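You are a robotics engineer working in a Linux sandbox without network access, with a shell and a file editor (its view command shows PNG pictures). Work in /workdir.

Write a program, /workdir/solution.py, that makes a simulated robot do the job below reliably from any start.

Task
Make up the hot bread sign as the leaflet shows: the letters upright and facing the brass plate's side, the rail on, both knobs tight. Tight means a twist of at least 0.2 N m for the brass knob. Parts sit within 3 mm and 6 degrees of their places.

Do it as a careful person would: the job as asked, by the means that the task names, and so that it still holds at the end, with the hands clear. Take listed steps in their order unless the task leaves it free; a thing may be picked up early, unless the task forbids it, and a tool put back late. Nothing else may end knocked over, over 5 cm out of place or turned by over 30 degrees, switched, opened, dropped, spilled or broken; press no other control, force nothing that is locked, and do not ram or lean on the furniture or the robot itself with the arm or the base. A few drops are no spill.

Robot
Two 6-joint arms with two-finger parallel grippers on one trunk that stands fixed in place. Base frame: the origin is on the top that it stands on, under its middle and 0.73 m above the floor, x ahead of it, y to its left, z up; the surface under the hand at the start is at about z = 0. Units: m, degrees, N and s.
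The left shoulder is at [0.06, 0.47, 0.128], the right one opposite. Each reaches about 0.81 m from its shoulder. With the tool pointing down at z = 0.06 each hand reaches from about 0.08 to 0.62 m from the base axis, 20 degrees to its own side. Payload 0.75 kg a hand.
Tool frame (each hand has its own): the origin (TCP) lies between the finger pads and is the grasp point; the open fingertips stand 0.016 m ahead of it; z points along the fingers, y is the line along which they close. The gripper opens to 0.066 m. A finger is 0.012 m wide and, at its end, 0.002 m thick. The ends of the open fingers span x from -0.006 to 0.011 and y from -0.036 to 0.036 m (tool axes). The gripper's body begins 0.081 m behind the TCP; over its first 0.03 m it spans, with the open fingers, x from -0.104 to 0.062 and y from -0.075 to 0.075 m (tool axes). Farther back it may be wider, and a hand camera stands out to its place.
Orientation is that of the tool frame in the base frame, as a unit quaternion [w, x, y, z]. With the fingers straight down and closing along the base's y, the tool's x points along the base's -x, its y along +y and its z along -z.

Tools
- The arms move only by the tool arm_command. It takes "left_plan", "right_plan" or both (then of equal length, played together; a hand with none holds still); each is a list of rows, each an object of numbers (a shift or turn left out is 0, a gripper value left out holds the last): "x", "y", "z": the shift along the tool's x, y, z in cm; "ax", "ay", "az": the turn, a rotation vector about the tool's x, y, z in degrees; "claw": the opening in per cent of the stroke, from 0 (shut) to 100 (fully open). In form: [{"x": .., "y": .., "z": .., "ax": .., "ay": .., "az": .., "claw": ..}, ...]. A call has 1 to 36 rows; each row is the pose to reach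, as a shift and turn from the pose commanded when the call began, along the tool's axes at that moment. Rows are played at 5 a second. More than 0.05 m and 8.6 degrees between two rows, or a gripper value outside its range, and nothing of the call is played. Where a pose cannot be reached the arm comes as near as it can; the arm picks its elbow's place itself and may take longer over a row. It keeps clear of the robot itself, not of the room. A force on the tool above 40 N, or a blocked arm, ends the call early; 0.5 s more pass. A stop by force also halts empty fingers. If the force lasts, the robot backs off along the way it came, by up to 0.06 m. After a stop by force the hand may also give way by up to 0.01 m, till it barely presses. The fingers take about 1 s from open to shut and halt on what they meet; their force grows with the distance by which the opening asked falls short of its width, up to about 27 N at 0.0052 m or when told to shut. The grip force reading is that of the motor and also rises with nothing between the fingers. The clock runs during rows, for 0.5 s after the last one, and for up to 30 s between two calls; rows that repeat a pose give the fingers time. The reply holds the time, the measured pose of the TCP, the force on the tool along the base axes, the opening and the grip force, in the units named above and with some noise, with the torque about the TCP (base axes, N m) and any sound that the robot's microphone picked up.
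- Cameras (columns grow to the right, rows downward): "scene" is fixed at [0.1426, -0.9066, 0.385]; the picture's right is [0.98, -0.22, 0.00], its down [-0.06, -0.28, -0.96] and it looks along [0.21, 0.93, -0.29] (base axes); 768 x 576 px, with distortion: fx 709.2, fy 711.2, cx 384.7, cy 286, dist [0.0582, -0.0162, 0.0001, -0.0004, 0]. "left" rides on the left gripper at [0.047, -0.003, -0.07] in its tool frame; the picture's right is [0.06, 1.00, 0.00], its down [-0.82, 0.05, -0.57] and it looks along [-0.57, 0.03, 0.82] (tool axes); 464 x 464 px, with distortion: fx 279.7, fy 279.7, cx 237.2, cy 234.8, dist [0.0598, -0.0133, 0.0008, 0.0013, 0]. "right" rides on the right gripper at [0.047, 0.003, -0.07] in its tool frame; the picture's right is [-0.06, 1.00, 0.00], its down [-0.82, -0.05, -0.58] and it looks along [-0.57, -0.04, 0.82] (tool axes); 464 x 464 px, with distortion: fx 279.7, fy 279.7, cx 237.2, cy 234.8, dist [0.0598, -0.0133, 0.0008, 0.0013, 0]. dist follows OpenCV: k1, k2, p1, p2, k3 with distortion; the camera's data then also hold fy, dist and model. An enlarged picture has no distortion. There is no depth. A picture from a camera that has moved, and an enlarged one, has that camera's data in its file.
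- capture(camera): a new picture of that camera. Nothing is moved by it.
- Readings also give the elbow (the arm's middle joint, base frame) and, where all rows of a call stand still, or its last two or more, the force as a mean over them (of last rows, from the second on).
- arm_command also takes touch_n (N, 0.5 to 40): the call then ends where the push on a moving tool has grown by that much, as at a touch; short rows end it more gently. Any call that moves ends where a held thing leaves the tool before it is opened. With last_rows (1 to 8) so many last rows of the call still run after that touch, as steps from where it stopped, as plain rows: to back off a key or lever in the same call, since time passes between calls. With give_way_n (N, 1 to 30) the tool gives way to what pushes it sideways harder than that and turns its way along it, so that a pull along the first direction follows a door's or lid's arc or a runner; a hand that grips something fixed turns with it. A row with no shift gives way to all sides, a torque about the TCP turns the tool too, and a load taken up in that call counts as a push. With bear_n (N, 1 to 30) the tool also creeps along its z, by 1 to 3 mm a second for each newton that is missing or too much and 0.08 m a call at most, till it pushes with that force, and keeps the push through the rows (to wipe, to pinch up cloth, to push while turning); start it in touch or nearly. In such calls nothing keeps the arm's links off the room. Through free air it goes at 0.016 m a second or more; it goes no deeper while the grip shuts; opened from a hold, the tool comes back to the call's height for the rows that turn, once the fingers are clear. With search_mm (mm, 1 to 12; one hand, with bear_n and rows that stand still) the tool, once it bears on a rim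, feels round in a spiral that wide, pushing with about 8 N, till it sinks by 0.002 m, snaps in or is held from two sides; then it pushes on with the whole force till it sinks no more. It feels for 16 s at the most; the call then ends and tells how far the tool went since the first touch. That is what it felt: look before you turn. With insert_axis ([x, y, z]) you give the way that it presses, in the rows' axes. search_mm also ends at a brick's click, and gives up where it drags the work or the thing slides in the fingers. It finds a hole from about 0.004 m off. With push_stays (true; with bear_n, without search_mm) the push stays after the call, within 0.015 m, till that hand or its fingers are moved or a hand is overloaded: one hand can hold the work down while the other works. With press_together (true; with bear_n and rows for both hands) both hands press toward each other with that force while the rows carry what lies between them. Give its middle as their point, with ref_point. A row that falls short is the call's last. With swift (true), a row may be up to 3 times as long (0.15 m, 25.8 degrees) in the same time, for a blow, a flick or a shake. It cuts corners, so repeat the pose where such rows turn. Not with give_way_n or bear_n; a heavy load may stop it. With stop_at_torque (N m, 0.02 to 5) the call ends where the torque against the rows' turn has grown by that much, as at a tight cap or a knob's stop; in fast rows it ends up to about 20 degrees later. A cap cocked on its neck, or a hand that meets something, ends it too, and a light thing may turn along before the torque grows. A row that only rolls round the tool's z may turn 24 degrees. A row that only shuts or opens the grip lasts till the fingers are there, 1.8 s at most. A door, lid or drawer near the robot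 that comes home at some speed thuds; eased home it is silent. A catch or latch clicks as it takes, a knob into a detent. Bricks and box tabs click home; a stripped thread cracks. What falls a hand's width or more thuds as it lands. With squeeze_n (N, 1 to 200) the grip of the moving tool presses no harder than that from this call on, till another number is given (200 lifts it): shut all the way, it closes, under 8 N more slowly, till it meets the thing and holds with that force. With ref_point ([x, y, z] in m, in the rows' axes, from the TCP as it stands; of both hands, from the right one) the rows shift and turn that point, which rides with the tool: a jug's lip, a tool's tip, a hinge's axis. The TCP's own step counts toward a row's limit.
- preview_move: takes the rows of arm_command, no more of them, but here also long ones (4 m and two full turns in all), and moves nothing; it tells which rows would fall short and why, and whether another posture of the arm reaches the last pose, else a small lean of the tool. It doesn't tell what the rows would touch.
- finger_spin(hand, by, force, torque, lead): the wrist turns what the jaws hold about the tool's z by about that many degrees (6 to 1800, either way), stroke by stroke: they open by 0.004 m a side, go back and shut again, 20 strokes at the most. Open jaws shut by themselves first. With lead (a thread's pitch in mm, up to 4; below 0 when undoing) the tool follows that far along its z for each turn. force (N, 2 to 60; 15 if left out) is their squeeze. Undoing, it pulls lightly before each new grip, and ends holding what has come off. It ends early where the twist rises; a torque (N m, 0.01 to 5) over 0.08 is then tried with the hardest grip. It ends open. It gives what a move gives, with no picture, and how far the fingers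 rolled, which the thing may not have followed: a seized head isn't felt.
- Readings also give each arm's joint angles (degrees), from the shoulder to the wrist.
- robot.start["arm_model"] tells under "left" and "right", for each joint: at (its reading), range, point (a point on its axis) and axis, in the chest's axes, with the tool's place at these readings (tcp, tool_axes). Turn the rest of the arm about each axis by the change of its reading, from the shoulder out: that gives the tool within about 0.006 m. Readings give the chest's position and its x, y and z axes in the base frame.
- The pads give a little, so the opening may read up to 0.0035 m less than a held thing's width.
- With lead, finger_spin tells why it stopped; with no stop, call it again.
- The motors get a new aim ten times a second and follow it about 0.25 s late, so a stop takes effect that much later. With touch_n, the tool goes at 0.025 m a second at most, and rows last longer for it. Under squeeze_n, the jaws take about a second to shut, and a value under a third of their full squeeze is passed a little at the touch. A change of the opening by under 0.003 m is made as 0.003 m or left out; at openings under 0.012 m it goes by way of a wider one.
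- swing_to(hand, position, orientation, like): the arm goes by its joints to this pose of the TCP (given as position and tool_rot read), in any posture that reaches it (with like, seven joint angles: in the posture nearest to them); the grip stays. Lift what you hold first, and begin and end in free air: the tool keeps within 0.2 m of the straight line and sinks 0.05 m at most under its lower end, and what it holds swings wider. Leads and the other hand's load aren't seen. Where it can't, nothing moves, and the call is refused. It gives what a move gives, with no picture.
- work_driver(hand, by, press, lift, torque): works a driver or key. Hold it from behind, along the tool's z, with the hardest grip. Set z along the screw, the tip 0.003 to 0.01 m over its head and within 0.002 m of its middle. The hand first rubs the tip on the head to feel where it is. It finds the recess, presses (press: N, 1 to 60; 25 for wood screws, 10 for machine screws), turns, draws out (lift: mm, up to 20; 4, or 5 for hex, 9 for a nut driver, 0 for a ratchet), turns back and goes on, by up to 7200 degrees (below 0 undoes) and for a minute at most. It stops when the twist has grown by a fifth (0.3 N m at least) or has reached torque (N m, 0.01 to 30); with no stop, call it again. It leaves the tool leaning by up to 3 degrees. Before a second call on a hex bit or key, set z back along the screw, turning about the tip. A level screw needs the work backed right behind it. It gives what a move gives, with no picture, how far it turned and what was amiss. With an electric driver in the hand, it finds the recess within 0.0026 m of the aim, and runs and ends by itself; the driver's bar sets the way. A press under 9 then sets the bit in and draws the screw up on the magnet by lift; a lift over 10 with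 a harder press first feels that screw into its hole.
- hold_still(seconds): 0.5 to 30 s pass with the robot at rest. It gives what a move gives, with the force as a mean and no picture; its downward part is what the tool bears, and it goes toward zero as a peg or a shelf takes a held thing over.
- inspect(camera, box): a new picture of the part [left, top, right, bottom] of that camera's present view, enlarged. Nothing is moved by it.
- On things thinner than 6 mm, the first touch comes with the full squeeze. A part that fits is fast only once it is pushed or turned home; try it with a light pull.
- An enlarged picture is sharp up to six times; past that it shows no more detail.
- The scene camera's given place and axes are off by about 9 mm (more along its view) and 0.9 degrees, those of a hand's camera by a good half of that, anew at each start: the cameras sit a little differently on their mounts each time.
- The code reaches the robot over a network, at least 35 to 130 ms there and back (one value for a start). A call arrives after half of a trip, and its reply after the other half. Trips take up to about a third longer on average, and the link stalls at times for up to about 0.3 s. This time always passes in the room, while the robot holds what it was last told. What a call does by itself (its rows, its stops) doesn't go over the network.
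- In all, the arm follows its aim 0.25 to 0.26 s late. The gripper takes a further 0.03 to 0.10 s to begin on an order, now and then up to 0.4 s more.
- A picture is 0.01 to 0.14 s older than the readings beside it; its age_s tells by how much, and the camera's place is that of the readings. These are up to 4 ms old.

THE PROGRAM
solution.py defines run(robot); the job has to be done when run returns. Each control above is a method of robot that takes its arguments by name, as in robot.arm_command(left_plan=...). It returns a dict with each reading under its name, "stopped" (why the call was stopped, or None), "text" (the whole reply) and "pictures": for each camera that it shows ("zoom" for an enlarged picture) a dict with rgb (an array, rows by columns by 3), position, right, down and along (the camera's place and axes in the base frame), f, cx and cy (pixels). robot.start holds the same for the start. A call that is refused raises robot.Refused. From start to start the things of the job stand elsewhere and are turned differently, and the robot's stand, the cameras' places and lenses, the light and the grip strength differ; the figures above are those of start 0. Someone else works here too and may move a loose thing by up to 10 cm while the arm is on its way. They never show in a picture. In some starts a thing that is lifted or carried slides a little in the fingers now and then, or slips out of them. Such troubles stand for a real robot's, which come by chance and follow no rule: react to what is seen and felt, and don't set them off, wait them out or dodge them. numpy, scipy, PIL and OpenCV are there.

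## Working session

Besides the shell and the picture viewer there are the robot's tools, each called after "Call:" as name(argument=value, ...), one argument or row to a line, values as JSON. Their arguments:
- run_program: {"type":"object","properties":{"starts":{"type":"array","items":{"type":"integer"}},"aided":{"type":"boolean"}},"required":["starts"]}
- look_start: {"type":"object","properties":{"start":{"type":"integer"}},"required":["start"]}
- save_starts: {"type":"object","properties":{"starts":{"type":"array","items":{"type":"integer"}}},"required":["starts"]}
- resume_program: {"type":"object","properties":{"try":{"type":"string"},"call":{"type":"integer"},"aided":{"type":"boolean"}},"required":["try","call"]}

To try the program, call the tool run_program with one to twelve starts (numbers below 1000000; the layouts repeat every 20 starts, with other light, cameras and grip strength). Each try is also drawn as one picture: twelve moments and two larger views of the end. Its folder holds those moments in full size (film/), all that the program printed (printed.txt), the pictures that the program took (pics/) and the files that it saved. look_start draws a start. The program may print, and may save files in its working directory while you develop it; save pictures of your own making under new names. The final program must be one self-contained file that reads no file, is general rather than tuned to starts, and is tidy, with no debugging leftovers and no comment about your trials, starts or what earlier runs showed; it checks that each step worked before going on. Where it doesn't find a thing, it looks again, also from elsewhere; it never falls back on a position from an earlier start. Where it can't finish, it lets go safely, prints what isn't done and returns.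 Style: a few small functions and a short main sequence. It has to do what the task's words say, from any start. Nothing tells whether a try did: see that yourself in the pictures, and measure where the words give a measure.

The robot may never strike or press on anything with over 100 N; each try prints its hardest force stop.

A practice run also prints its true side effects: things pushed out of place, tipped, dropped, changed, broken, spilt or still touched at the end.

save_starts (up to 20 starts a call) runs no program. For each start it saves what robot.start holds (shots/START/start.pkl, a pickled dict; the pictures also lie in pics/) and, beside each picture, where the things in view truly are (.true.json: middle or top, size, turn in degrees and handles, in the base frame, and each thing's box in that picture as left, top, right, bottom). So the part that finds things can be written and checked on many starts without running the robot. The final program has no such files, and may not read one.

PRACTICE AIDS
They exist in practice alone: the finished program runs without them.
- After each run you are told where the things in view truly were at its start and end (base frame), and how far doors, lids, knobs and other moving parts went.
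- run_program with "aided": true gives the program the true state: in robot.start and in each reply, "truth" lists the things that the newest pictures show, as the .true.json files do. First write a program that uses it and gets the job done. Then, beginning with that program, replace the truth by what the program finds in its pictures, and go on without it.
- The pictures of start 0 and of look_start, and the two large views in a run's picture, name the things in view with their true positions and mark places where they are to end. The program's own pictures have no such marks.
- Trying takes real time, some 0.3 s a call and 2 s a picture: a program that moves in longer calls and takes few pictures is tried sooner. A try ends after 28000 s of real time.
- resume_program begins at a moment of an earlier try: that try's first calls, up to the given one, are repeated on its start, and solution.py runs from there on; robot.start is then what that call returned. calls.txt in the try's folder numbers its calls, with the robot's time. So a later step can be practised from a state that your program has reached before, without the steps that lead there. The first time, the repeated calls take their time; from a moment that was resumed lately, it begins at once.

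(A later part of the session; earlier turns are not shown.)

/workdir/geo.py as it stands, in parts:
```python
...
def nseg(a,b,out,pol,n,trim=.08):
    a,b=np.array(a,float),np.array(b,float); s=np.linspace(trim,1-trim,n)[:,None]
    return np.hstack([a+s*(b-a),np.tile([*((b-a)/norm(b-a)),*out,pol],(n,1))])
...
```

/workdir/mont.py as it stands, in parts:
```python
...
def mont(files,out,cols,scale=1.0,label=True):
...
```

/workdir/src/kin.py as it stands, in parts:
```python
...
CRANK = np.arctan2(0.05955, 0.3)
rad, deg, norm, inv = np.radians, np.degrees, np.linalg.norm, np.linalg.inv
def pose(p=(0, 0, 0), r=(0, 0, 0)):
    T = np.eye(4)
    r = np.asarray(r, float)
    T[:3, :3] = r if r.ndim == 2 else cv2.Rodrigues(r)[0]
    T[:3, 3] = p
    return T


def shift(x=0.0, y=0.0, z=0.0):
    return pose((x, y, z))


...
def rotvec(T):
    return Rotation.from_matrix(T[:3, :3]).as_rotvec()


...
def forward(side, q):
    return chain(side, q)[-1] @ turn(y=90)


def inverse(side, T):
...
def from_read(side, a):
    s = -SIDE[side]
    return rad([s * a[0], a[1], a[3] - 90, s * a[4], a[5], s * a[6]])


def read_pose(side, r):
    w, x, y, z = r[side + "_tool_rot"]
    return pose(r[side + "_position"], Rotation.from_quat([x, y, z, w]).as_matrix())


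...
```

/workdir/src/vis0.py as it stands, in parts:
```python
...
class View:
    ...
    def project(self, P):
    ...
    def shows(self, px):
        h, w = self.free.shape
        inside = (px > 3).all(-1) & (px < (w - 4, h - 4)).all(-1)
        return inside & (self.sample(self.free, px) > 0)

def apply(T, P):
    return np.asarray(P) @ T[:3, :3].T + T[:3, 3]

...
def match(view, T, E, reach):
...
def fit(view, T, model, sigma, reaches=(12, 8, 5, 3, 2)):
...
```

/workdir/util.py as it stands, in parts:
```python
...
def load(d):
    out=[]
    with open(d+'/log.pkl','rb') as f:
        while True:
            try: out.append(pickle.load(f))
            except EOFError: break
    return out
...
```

View /workdir/pics/m.png

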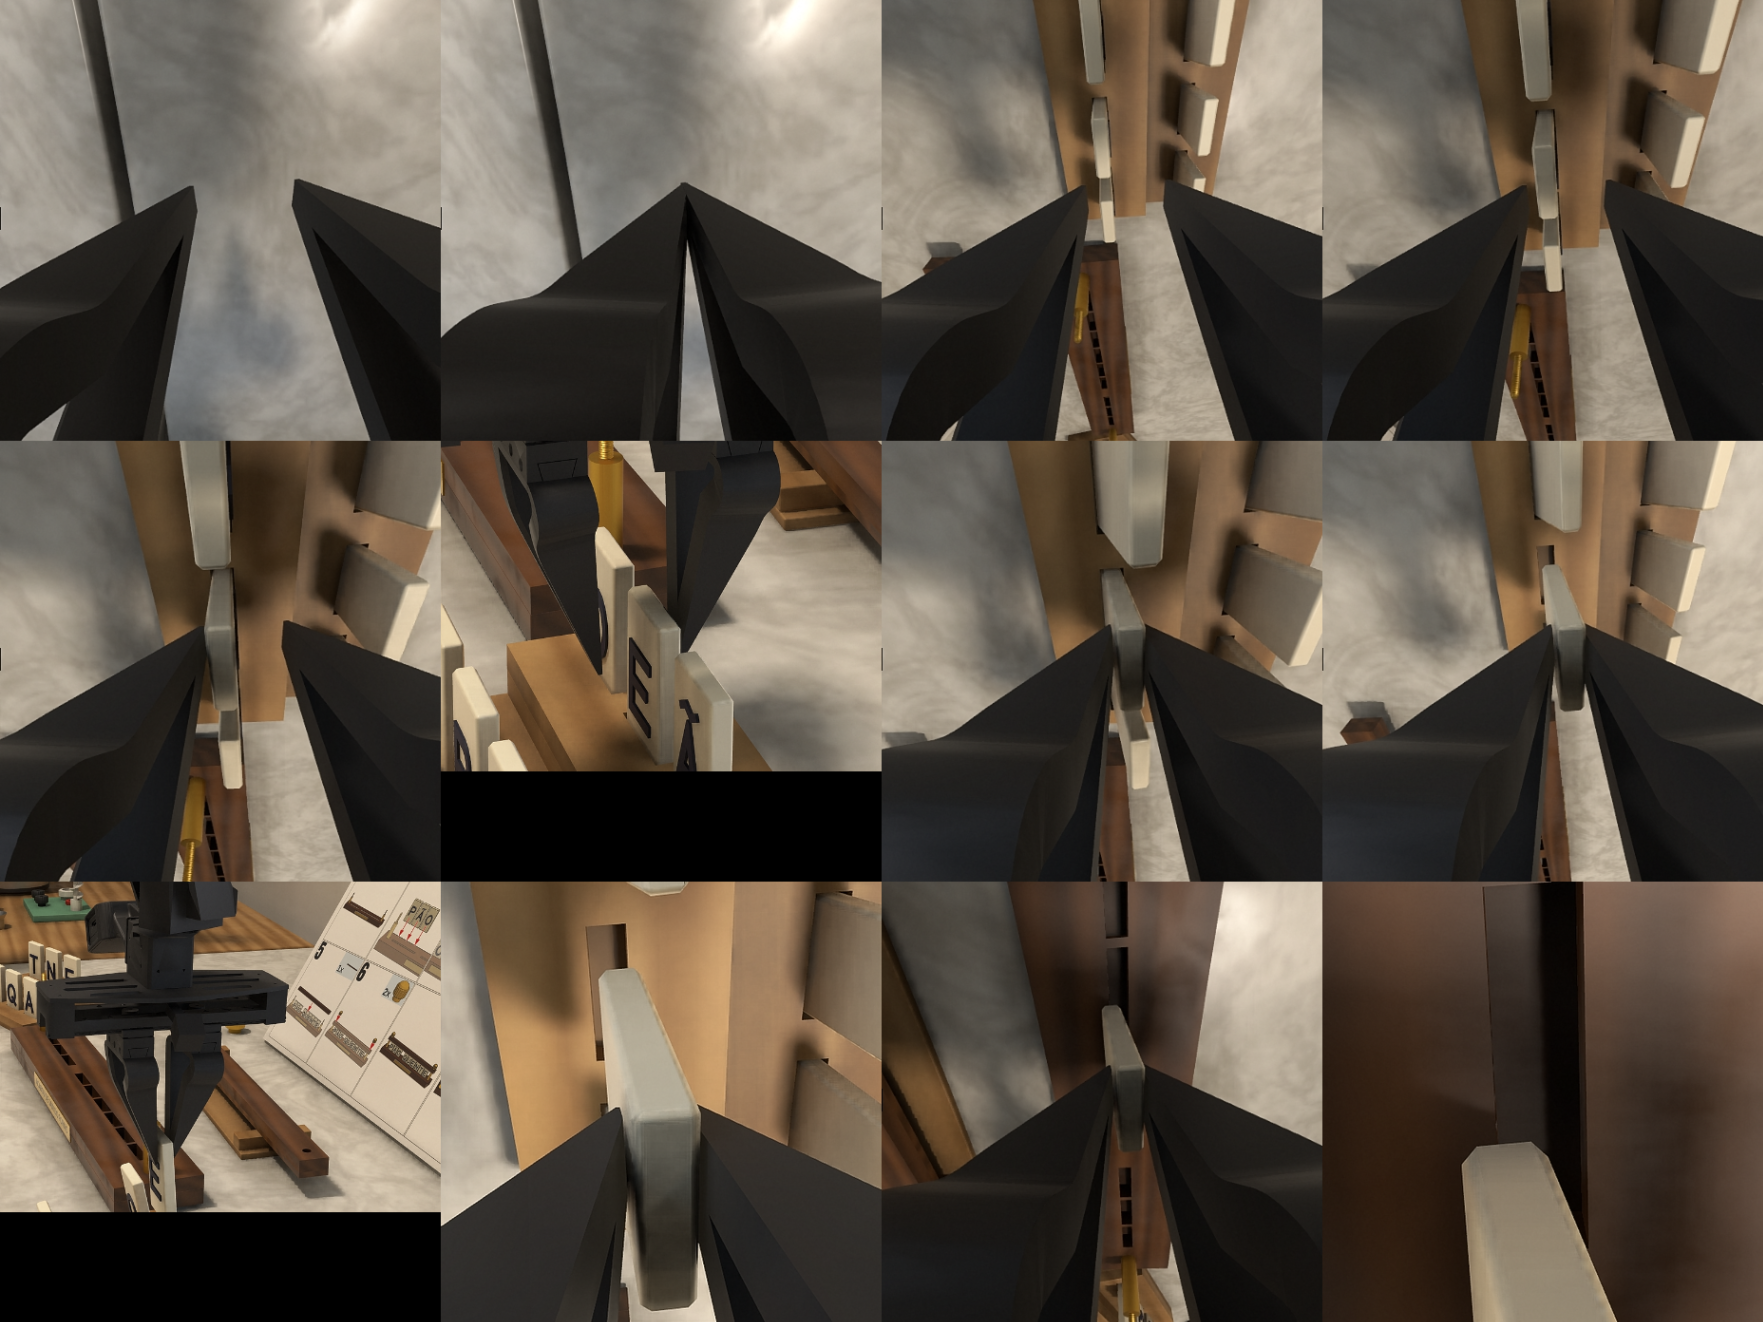

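```bash
cd /workdir; d=$(ls -d runs/* | tail -1); cat > a6.py <<'E'
import sys; sys.path.insert(0,'src')
from kin import *; from util import *; from mont import mont
L=load(sys.argv[1]); q0=None
for i,(n,name,kw,r) in enumerate(L):
    if name=='cmd' and (n<13 or 38<n<66):
        side=kw['side'];T=kw['T']; r1=L[i-1][3]
        M=read_pose(side,r1); q=from_read(side,r1[side+'_joint angles']); qc=inverse(side,T)
        if q0 is None: q0=q
        e=np.array(r1[side+'_elbow'])
        print(n,r1['t'],deg(q-q0).round(1),deg(q-qc),((M-T)[:3,3]*1000).round(1),((M-forward(side,q))[:3,3]*1000).round(1),r1[side+'_tool_rot'],r1[side+'_width'])
E
python3 a6.py $d
```

```text
1 1.6 [0. 0. 0. 0. 0. 0.] [-0.19  0.14  0.98 -0.    0.18  0.21] [-0.7 -4.4 -6.1] [-0.   0.1  0.2] [0.01, 0.741, -0.672, 0.002] 0.0661
2 2.6 [ 0.1  0.2 -0.1  0.1 -0.3 -0.2] [-0.14  0.14  0.78  0.03 -0.05 -0.09] [-0.2 -3.1 -5.3] [ 0.2 -0.2 -0.1] [0.01, 0.742, -0.67, 0.001] 0.0661
3 3.6 [ 0.1  0.7 -0.3  0.2 -0.2 -0.2] [-0.19  0.44  0.48  0.06  0.12 -0.19] [ 0.5 -2.7 -6.1] [ 0.3 -0.2  0.1] [0.013, 0.742, -0.67, 0.001] 0.0661
4 4.7 [ 0.2  0.7 -0.3  0.2 -0.2 -0.1] [-0.14  0.24  0.38 -0.01  0.19 -0.19] [ 0.3 -2.8 -4. ] [ 0.2 -0.4 -0. ] [0.013, 0.742, -0.67, 0.001] 0.0661
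5 5.7 [ 0.2  0.9 -0.3  0.2 -0.2  0. ] [-0.19  0.24  0.28 -0.08  0.26 -0.19] [ 0.2 -2.3 -3.8] [-0.6  0.3 -0.4] [0.015, 0.742, -0.67, 0.002] 0.0661
6 6.7 [ 0.3  0.9 -0.3  0.2 -0.5  0. ] [-0.14  0.04  0.18 -0.15  0.03 -0.29] [ 1.  -1.5 -1.6] [-0.1  0.  -0.4] [0.013, 0.742, -0.67, 0.001] 0.0661
7 7.7 [ 0.4  1.2 -0.1  0.2 -0.7  0.1] [-0.09  0.14  0.28 -0.22 -0.1  -0.29] [ 1.1 -1.5 -3. ] [ 0.1 -0.2 -0.3] [0.015, 0.742, -0.67, 0.002] 0.0661
8 8.8 [ 0.5  1.3 -0.1  0.2 -0.7  0.2] [-0.04  0.04  0.18 -0.29 -0.03 -0.29] [ 1.  -1.3 -1.3] [ 0.  -0.1  0. ] [0.015, 0.742, -0.67, 0.002] 0.0661
9 9.8 [ 0.5  1.7 -0.1  0.6 -0.7  0.5] [-0.09  0.24  0.08  0.04  0.04 -0.09] [ 0.3 -0.8 -2.6] [-0.1 -0.1 -0.2] [0.02, 0.741, -0.672, 0.0] 0.0661
10 10.8 [ 0.5  1.8  0.   0.6 -0.8  0.6] [-0.14  0.14  0.08 -0.03  0.01 -0.09] [ 1.2 -1.  -1.5] [ 0.2 -0.1  0.1] [0.02, 0.739, -0.673, 0.0] 0.0661
11 11.8 [ 0.6  2.1  0.2  0.6 -0.8  0.7] [-0.09  0.24  0.18 -0.1   0.08 -0.09] [ 0.6 -1.3 -2.6] [0.  0.1 0.3] [0.025, 0.74, -0.672, 0.001] 0.0661
12 12.8 [ 0.6  2.1  0.2  0.6 -0.7  0.7] [-0.04  0.44  0.28 -0.03  0.11  0.01] [-0.2 -1.3 -5. ] [0.1 0.2 0.1] [0.025, 0.74, -0.672, 0.001] 0.0661
39 40.4 [ 0.1  0.6 -0.7  0.  -0.2 -0.5] [-0.19  0.34  0.08 -0.14  0.12 -0.49] [ 1.3 -1.  -3.1] [-0.3  0.5  0.2] [0.008, 0.744, -0.668, 0.001] 0.0661
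40 41.5 [ 0.3  0.8 -0.6  0.  -0.3  0.2] [-0.04  0.34  0.08 -0.21  0.09  0.11] [ 0.2 -0.7 -3.3] [-0.5  0.3 -0. ] [0.01, 0.741, -0.671, 0.002] 0.0661
41 42.5 [ 0.4  0.8 -0.3  0.1 -0.6  0.2] [ 0.01  0.14  0.28 -0.18 -0.14  0.01] [ 0.6 -0.5 -2.1] [0.4 0.2 0.5] [0.01, 0.741, -0.671, 0.002] 0.0661
42 43.6 [ 0.4  0.9 -0.3  0.1 -0.6  0.2] [-0.04  0.04  0.18 -0.25 -0.07 -0.09] [ 0.8 -0.9 -0.9] [-0.1  0.1  0.4] [0.011, 0.741, -0.671, 0.002] 0.0661
43 44.6 [ 0.4  1.1 -0.2  0.4 -0.6  0.3] [-0.09  0.04  0.18 -0.02 -0.   -0.09] [-0.3 -0.8 -1.1] [-0.7  0.2  0.2] [0.014, 0.741, -0.671, -0.001] 0.0661
44 45.6 [ 0.4  1.2  0.   0.4 -0.6  0.3] [-0.14 -0.06  0.28 -0.09  0.07 -0.19] [ 0.2 -1.6 -1.2] [-0.5  0.4 -0.2] [0.017, 0.741, -0.671, 0.0] 0.0661
45 46.6 [ 0.5  1.3  0.2  0.4 -0.9  0.3] [-0.09 -0.16  0.38 -0.16 -0.16 -0.29] [ 0.3 -1.5 -0.7] [-0.4  0.  -0. ] [0.018, 0.741, -0.671, 0.0] 0.0661
46 47.7 [ 0.6  1.7  0.2  0.4 -0.9  0.4] [-0.04  0.04  0.28 -0.23 -0.09 -0.29] [ 0.2 -1.3 -1.5] [-0.4 -0.   0.3] [0.02, 0.742, -0.67, 0.0] 0.0661
47 48.7 [ 0.7  2.   0.2  0.4 -0.9  0.9] [ 0.01  0.14  0.18 -0.3  -0.02  0.11] [ 0.3 -1.2 -2. ] [-0.3 -0.2  0.1] [0.023, 0.739, -0.674, 0.002] 0.0661
48 53.5 [-79.3 -14.8  14.2  -0.2  -0.1  15.9] [ 0.23 -0.13  1.22 -0.2  -0.49 -0.17] [-2.5  1.6 -5.6] [ 0.1 -0.3 -0.2] [-0.005, -0.003, 1.0, 0.0] 0.0661
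49 55.1 [-77.2   1.9  10.9  -5.4   5.7  18.8] [-0.26  0.06  1.12 -0.03 -0.66 -0.45] [-3.7 -1.1 -5.6] [-0.  -0.1 -0.1] [-0.178, -0.001, 0.984, 0.002] 0.0661
50 56.3 [-77.1   1.9  10.9  -5.4   5.7  18.9] [-0.16  0.06  1.12 -0.03 -0.66 -0.35] [-3.6 -0.7 -5.6] [-0.1 -0.3 -0.1] [-0.178, -0.001, 0.984, 0.002] 0.0661
52 57.6 [-77.1   2.   10.8  -5.4   5.8  18.9] [-0.16  0.16  1.02 -0.03 -0.56 -0.35] [-3.6 -0.6 -6.1] [-0.2 -0.2 -0.4] [-0.179, -0.001, 0.984, 0.002] 0.0499
54 59.0 [-77.1   2.1  10.7  -5.4   6.1  18.9] [-0.16  0.26  0.92 -0.03 -0.26 -0.35] [-3.6 -0.5 -5.5] [ 0.3 -0.3  0.2] [-0.18, -0.001, 0.984, 0.003] 0.0331
56 60.3 [-77.1   2.1  10.7  -5.3   6.   18.9] [-0.16  0.26  0.92  0.07 -0.36 -0.35] [-3.4 -0.5 -5.6] [ 0.1 -0.5  0.2] [-0.18, -0.001, 0.984, 0.003] 0.0171
58 61.6 [-77.1   2.2  10.6  -5.3   6.1  18.9] [-0.16  0.36  0.82  0.07 -0.26 -0.35] [-3.3 -0.3 -6.4] [ 0.1 -0.3 -0.4] [-0.18, -0.001, 0.984, 0.003] 0.0081
60 62.8 [-77.1   2.2  10.6  -5.3   6.1  18.9] [-0.16  0.36  0.82  0.07 -0.26 -0.35] [-3.3 -0.3 -6.4] [ 0.1 -0.3 -0.4] [-0.18, -0.001, 0.984, 0.003] 0.0
63 64.7 [-79.3 -12.5  13.1  -0.3   0.7  16.5] [ 0.23  2.17  0.12 -0.3   0.31  0.43] [  0.8   0.1 -16.7] [-0.2 -0.2 -0.5] [-0.023, 0.002, 1.0, 0.004] 0.0261
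64 68.3 [-33.  -40.8  51.6   2.4  -9.4 -33.2] [-0.04  1.26  0.13 -0.06  0.42  0.29] [-0.7 -0.9 -6.3] [ 0.3  0.1 -0.1] [0.015, 0.738, -0.674, -0.026] 0.0261
```

```bash
cd /workdir; cat > a7.py <<'E'
from geo import *
L=load('runs/005_start0')
P=[pic(e) for e in L if e[1] in('capture','inspect')]
g=lambda p:(255*(p['rgb'][:,:,::-1]/255)**.45).astype('u1')
print([p['rgb'].shape for p in P][:8])
mont([cv2.resize(g(P[k]),(696,696),interpolation=cv2.INTER_CUBIC) for k in(0,2,4,6)],'pics/m.png',2,1)
E
python3 a7.py
```

```text
[(464, 464, 3), (464, 464, 3), (464, 464, 3), (464, 464, 3), (464, 464, 3), (464, 464, 3), (464, 464, 3), (464, 464, 3)]
```

View /workdir/pics/m.png

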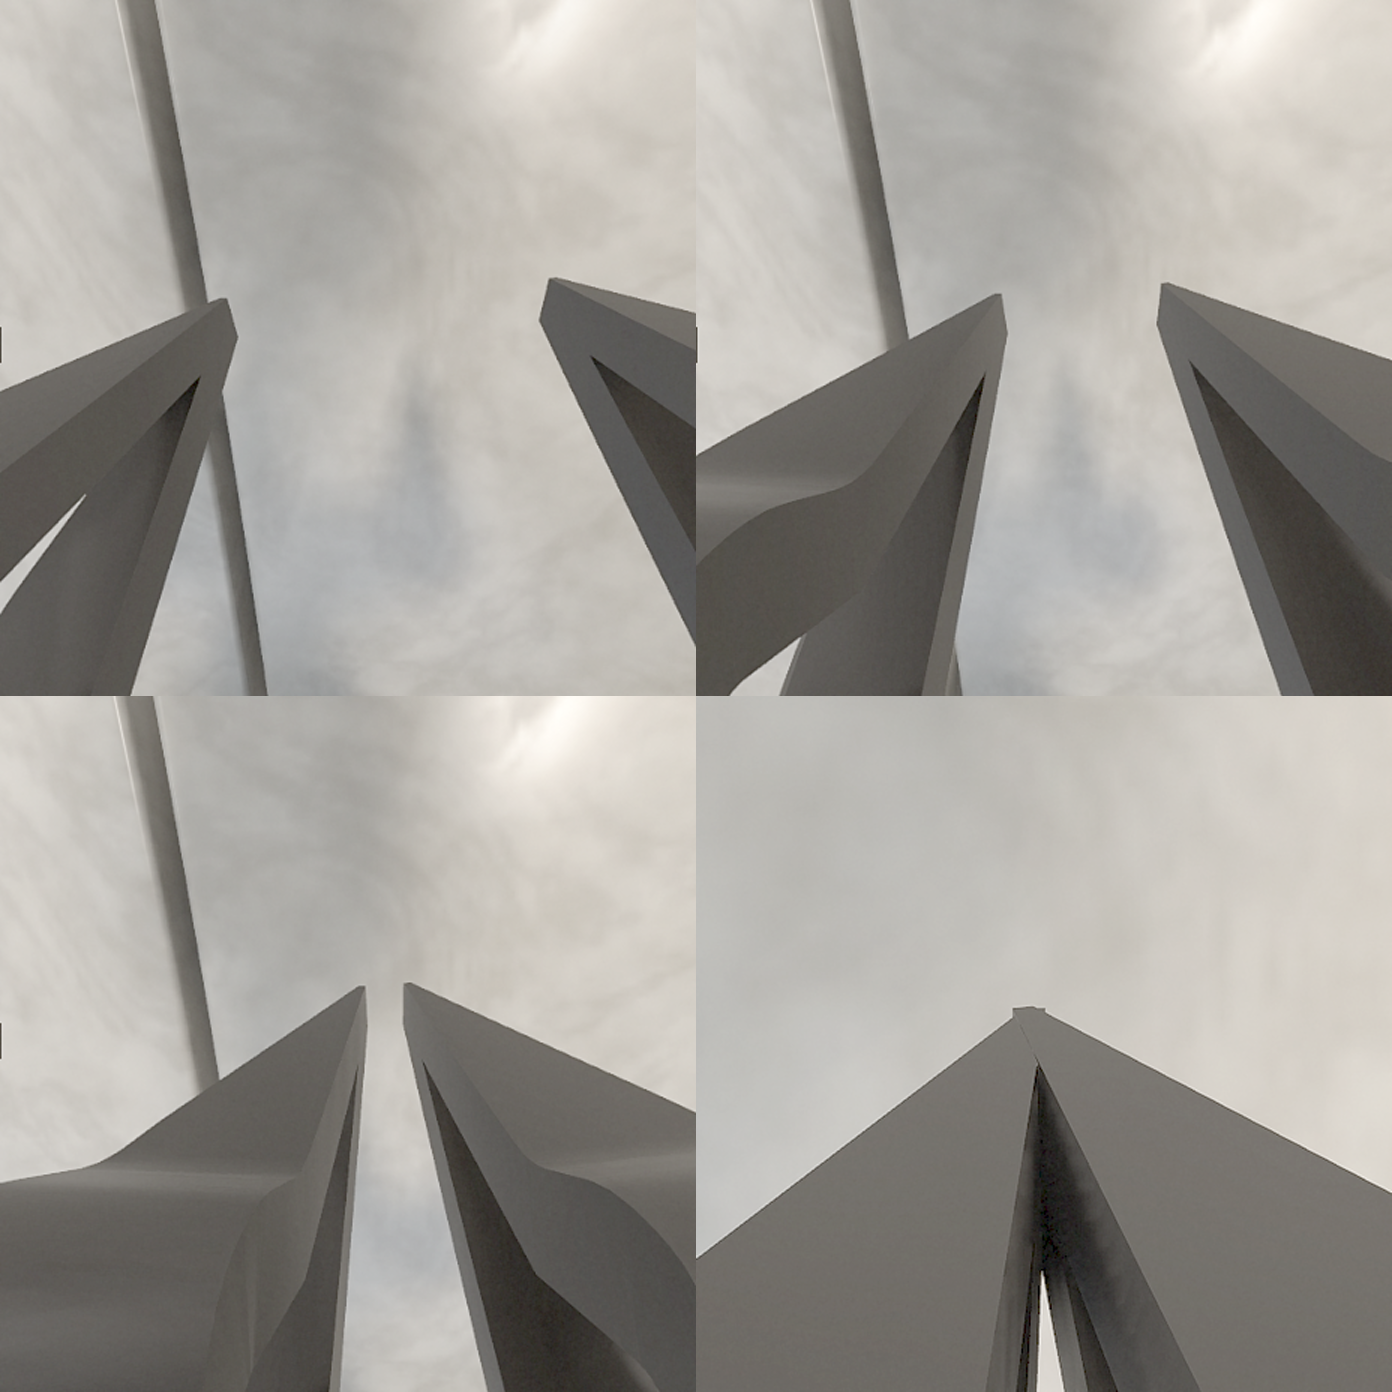

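```bash
cd /workdir; cat > a8.py <<'E'
from geo import *
from scipy.optimize import least_squares
L=load('runs/005_start0')
caps=[(i,e) for i,e in enumerate(L) if e[1]=='capture'][:5]
V=[]
for i,e in caps:
    r=L[i-2][3]; v=View(pic(e)); v.w=r['right_width']; V.append(v)
X=inv(read_pose('right',r))@v.read
print(X.round(4).tolist())
# corner points: near tip corner, far tip corner, knee of outer edge
obs={0:[(226,298),(238,336),(549,279),(539,320)],2:[(1001-696,294),(1007-696,331),(1161-696,283),(1157-696,324)],4:[(365,985-696),(367,1022-696),(403,983-696),(403,1022-696)]}
def res(x):
    T=inv(X@pose(x[:3],x[3:6])); r=[]
    for k,o in obs.items():
        w=V[k].w/2+x[6]; P=[(x[7],-w,.016),(x[8],-w,.016),(x[7],w,.016),(x[8],w,.016)]
        r.append((V[k].project(apply(T,P))-((np.array(o)+.5)/1.5-.5)).ravel())
    return np.r_[np.concatenate(r),(x[:3]-[-.006,-.0039,.0047])/.001*.4,(x[3:6]-rad([-.7,-.25,0]))/.003*.4]
o=least_squares(res,np.r_[np.zeros(7),.006,-.006],x_scale=.001); print(o.x[:3]*1000,deg(o.x[3:6]),o.x[6:]*1000,np.abs(o.fun).max())
T0=inv(X@pose(o.x[:3],o.x[3:6]))
G=dict(ya=o.x[6],xa=o.x[7],xb=o.x[8],xc=-.01,yc=.0035,yo=o.x[6]+.0015,xd=.0095,yd=.022,xo=o.x[7])
def model(w,G):
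    g=type('g',(),G); E=[]
    for s in(-1,1):
        p=lambda x,y,z:(x,s*(w/2+y),z)
        E+=[nseg(p(g.xa,g.ya,.016),p(g.xb,g.ya,.016),(0,-s,0),1,10,.12),nseg(p(g.xb,g.ya,.016),p(g.xc,g.yc,-.035),(0,-s,0),1,20),nseg(p(g.xo,g.yo,.016),p(g.xd,g.yd,-.02),(1,0,0),1,20)]
    return np.vstack(E)
obs2={0:[(131,695),(0,389),(695,643),(695,316)],2:[(946-696,695),(0,455),(1283-696,695),(695,360)],4:[(329,695),(120,1153-696),(503,695),(695,1112-696)]}
keys=['xc','yc','xd','yd']
def res(x):
    g={**G,**dict(zip(keys,x))}; r=[]
    for k,oo in obs2.items():
        px=V[k].project(apply(T0,model(V[k].w,g)[:,:3]))
        for (a,b),p in zip([(10,29),(30,49),(60,79),(80,99)],oo):
            d=px[b]-px[a]; e=np.array(p)/1.5-px[a]; r.append((d[0]*e[1]-d[1]*e[0])/norm(d))
    return r
o=least_squares(res,[G[k] for k in keys],x_scale=.001); G.update(zip(keys,o.x)); print(o.x*1000,np.abs(o.fun).max())
keys=['ya','xb','xc','yc','yo','xo','xd','yd']; x=np.r_[np.zeros(6),[G[k] for k in keys]]
for reach in(5,3,2,2):
    mk=lambda x:(pose(x[:3],x[3:6])@T0,{**G,**dict(zip(keys,x[6:]))})
    T,g=mk(x); M=[]
    for v in V:
        E=model(v.w,g); ok=v.shows(v.project(apply(T,E[:,:3]))); M.append((ok,*match(v,T,E[ok],reach)))
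    def res(x):
        T,g=mk(x)
        return np.concatenate([((v.project(apply(T,model(v.w,g)[ok,:3]))-h)*n).sum(1)*w for v,(ok,h,n,w) in zip(V,M)]+[x[:3]/.002,x[3:6]/.01])
    o=least_squares(res,x,x_scale=.001,loss='soft_l1',f_scale=.5); x=o.x
print(x[:3]*1000,deg(x[3:6]),dict(zip(keys,(x[6:]*1000).round(2).tolist())),o.fun.std())
T,g=mk(x); D=inv(X)@inv(T); print('mount',D[:3,3]*1000,deg(rotvec(D)))
A=[]
for s in range(20):
    st=pickle.load(open(f'shots/{s}/start.pkl','rb'))
    for side in('left','right'):
        v=View(st['pictures'][side]); X=inv(read_pose(side,st))@v.read
        c=[fit(v,shift(a,b)@inv(X),lambda e:model(.066,g),np.array([.004]*3+[.006]*3),(20,12,8,5,3,2)) for a in(-.005,0,.005) for b in(-.005,0,.005)]
        T,sc,H=max(c,key=lambda e:e[1]); D=inv(X)@inv(T); A.append(np.r_[D[:3,3]*1000,deg(rotvec(D)),sc,X[:3,3]*1000])
A=np.array(A); print(A[:6]); print(A.mean(0),A.std(0),A.min(0),A.max(0),sep='\n')
E
python3 a8.py
```

```text
[[-0.0579, -0.8176, -0.5729, 0.0481], [0.9983, -0.0473, -0.0335, 0.0031], [0.0003, -0.5739, 0.8189, -0.0687], [0.0, 0.0, 0.0, 1.0]]
[-6.14 -4.1   5.01] [-0.72 -0.33  0.18] [-0.1   8.68 -0.8 ] 1.52580791985352
[-23.75   6.92  16.19  16.49] 4.768219640147791
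[-0.47  0.08 -0.06] [ 0.04  0.26 -0.13] {'ya': -0.16, 'xb': -1.24, 'xc': -20.08, 'yc': 5.11, 'yo': 1.21, 'xo': 8.9, 'xd': 15.91, 'yd': 17.34} 0.21084088525948
mount [-5.68 -4.18  5.07] [-0.76 -0.59  0.32]
[[ -1.18   0.91  12.32   0.24   0.09  -0.4    1.    46.59  -3.09 -69.22]
 [ -6.13  -3.58   4.91  -0.32  -0.33   0.18   0.99  48.18   3.26 -68.43]
 [ -0.27  -6.66   3.71   0.09   0.27   0.26   1.    46.24  -3.26 -69.21]
 [ -0.95   3.08  -1.86  -0.06  -0.14   0.06   0.93  48.05   3.18 -68.26]
 [ -1.55   0.23 -15.85  -0.26   0.2   -0.35   0.86  45.34  -3.   -66.78]
 [ -3.34   7.22   7.68  -0.16   0.04   0.27   0.9   47.9    3.14 -68.54]]
[  0.31   0.12   0.04   0.05   0.02   0.02   0.96  47.18   0.08 -68.57]
[3.26 2.89 6.63 0.18 0.2  0.33 0.07 1.01 3.08 0.91]
[ -6.21  -6.66 -19.95  -0.32  -0.38  -0.73   0.64  42.91  -3.28 -69.54]
[  8.54   7.22  12.32   0.48   0.35   0.77   1.    48.24   3.49 -63.7 ]
```

```bash
cd /workdir; cat > a9.py <<'E'
from geo import *
L=load('runs/004_start0')
for side in('left','right'):
    A=[]
    for i,e in enumerate(L):
        if e[1]=='capture' and e[2]['camera']==side and L[i-1][1]=='hold_still':
            p=dict(e[3]['pictures'][side]); p['rgb']=np.zeros((2,2,3)); X=inv(read_pose(side,L[i-1][3]))@View(p).read; A.append(np.r_[X[:3,3]*1000,deg(rotvec(X))])
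    print(np.mean(A,0),np.std(A,0))
def load_(q):
    a,b=q[1]+CRANK,q[1]+q[2]
    z=forward('left',np.r_[0,q[1:]])[:3,2]
    hand=0.5*z[0]; fore=2.96*np.cos(b)+hand
    return np.array([0,5.6*np.sin(a)+fore,fore,0,hand,0])
D=[];prev={}
for i,(n,name,kw,r) in enumerate(L):
    if name=='cmd':
        side=kw['side']; q=inverse(side,read_pose(side,L[i-1][3])); qc=inverse(side,kw['T'])
        if side in prev: 
            qq=inverse(side,kw['T']@pose(*(lambda d:(d[:3,3]*.3,rotvec(d)*.3))(inv(kw['T'])@prev[side])))
            D.append((deg(q-qc),deg(qc-qq),load_(q)))
        prev[side]=kw['T']
e,dq,g=map(np.array,zip(*D))
for j in range(6):
    for s in(1,-1):
        m=dq[:,j]*s>(2 if j==1 else .7); A=np.c_[np.ones(m.sum()),g[m,j]]; c=np.linalg.lstsq(A,e[m,j],rcond=None)[0]
        print(j,s,m.sum(),c.round(3),(e[m,j]-A@c).std().round(2),g[m,j].mean().round(2))
E
python3 a9.py
```

```text
[ 46.61  -3.04 -69.09 -28.11 -26.41  83.56] [0.14 0.18 0.13 0.05 0.06 0.04]
[ 48.01   3.16 -68.44 -26.87 -28.51  90.15] [0.15 0.17 0.16 0.06 0.04 0.05]
0 1 19 [-0.12  0.  ] 0.11 0.0
0 -1 17 [0.15 0.  ] 0.13 0.0
1 1 18 [-0.42  0.1 ] 0.23 6.04
1 -1 19 [0.75 0.29] 0.15 4.15
2 1 23 [-0.46  0.12] 0.15 2.89
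2 -1 21 [ 2.65 -0.61] 0.44 2.93
3 1 15 [-0.1  0. ] 0.15 0.0
3 -1 18 [0.18 0.  ] 0.15 0.0
4 1 28 [-0.23  0.2 ] 0.24 -0.01
4 -1 15 [ 0.29 -0.28] 0.16 0.03
5 1 22 [-0.21  0.  ] 0.2 0.0
5 -1 19 [0.25 0.  ] 0.18 0.0
```

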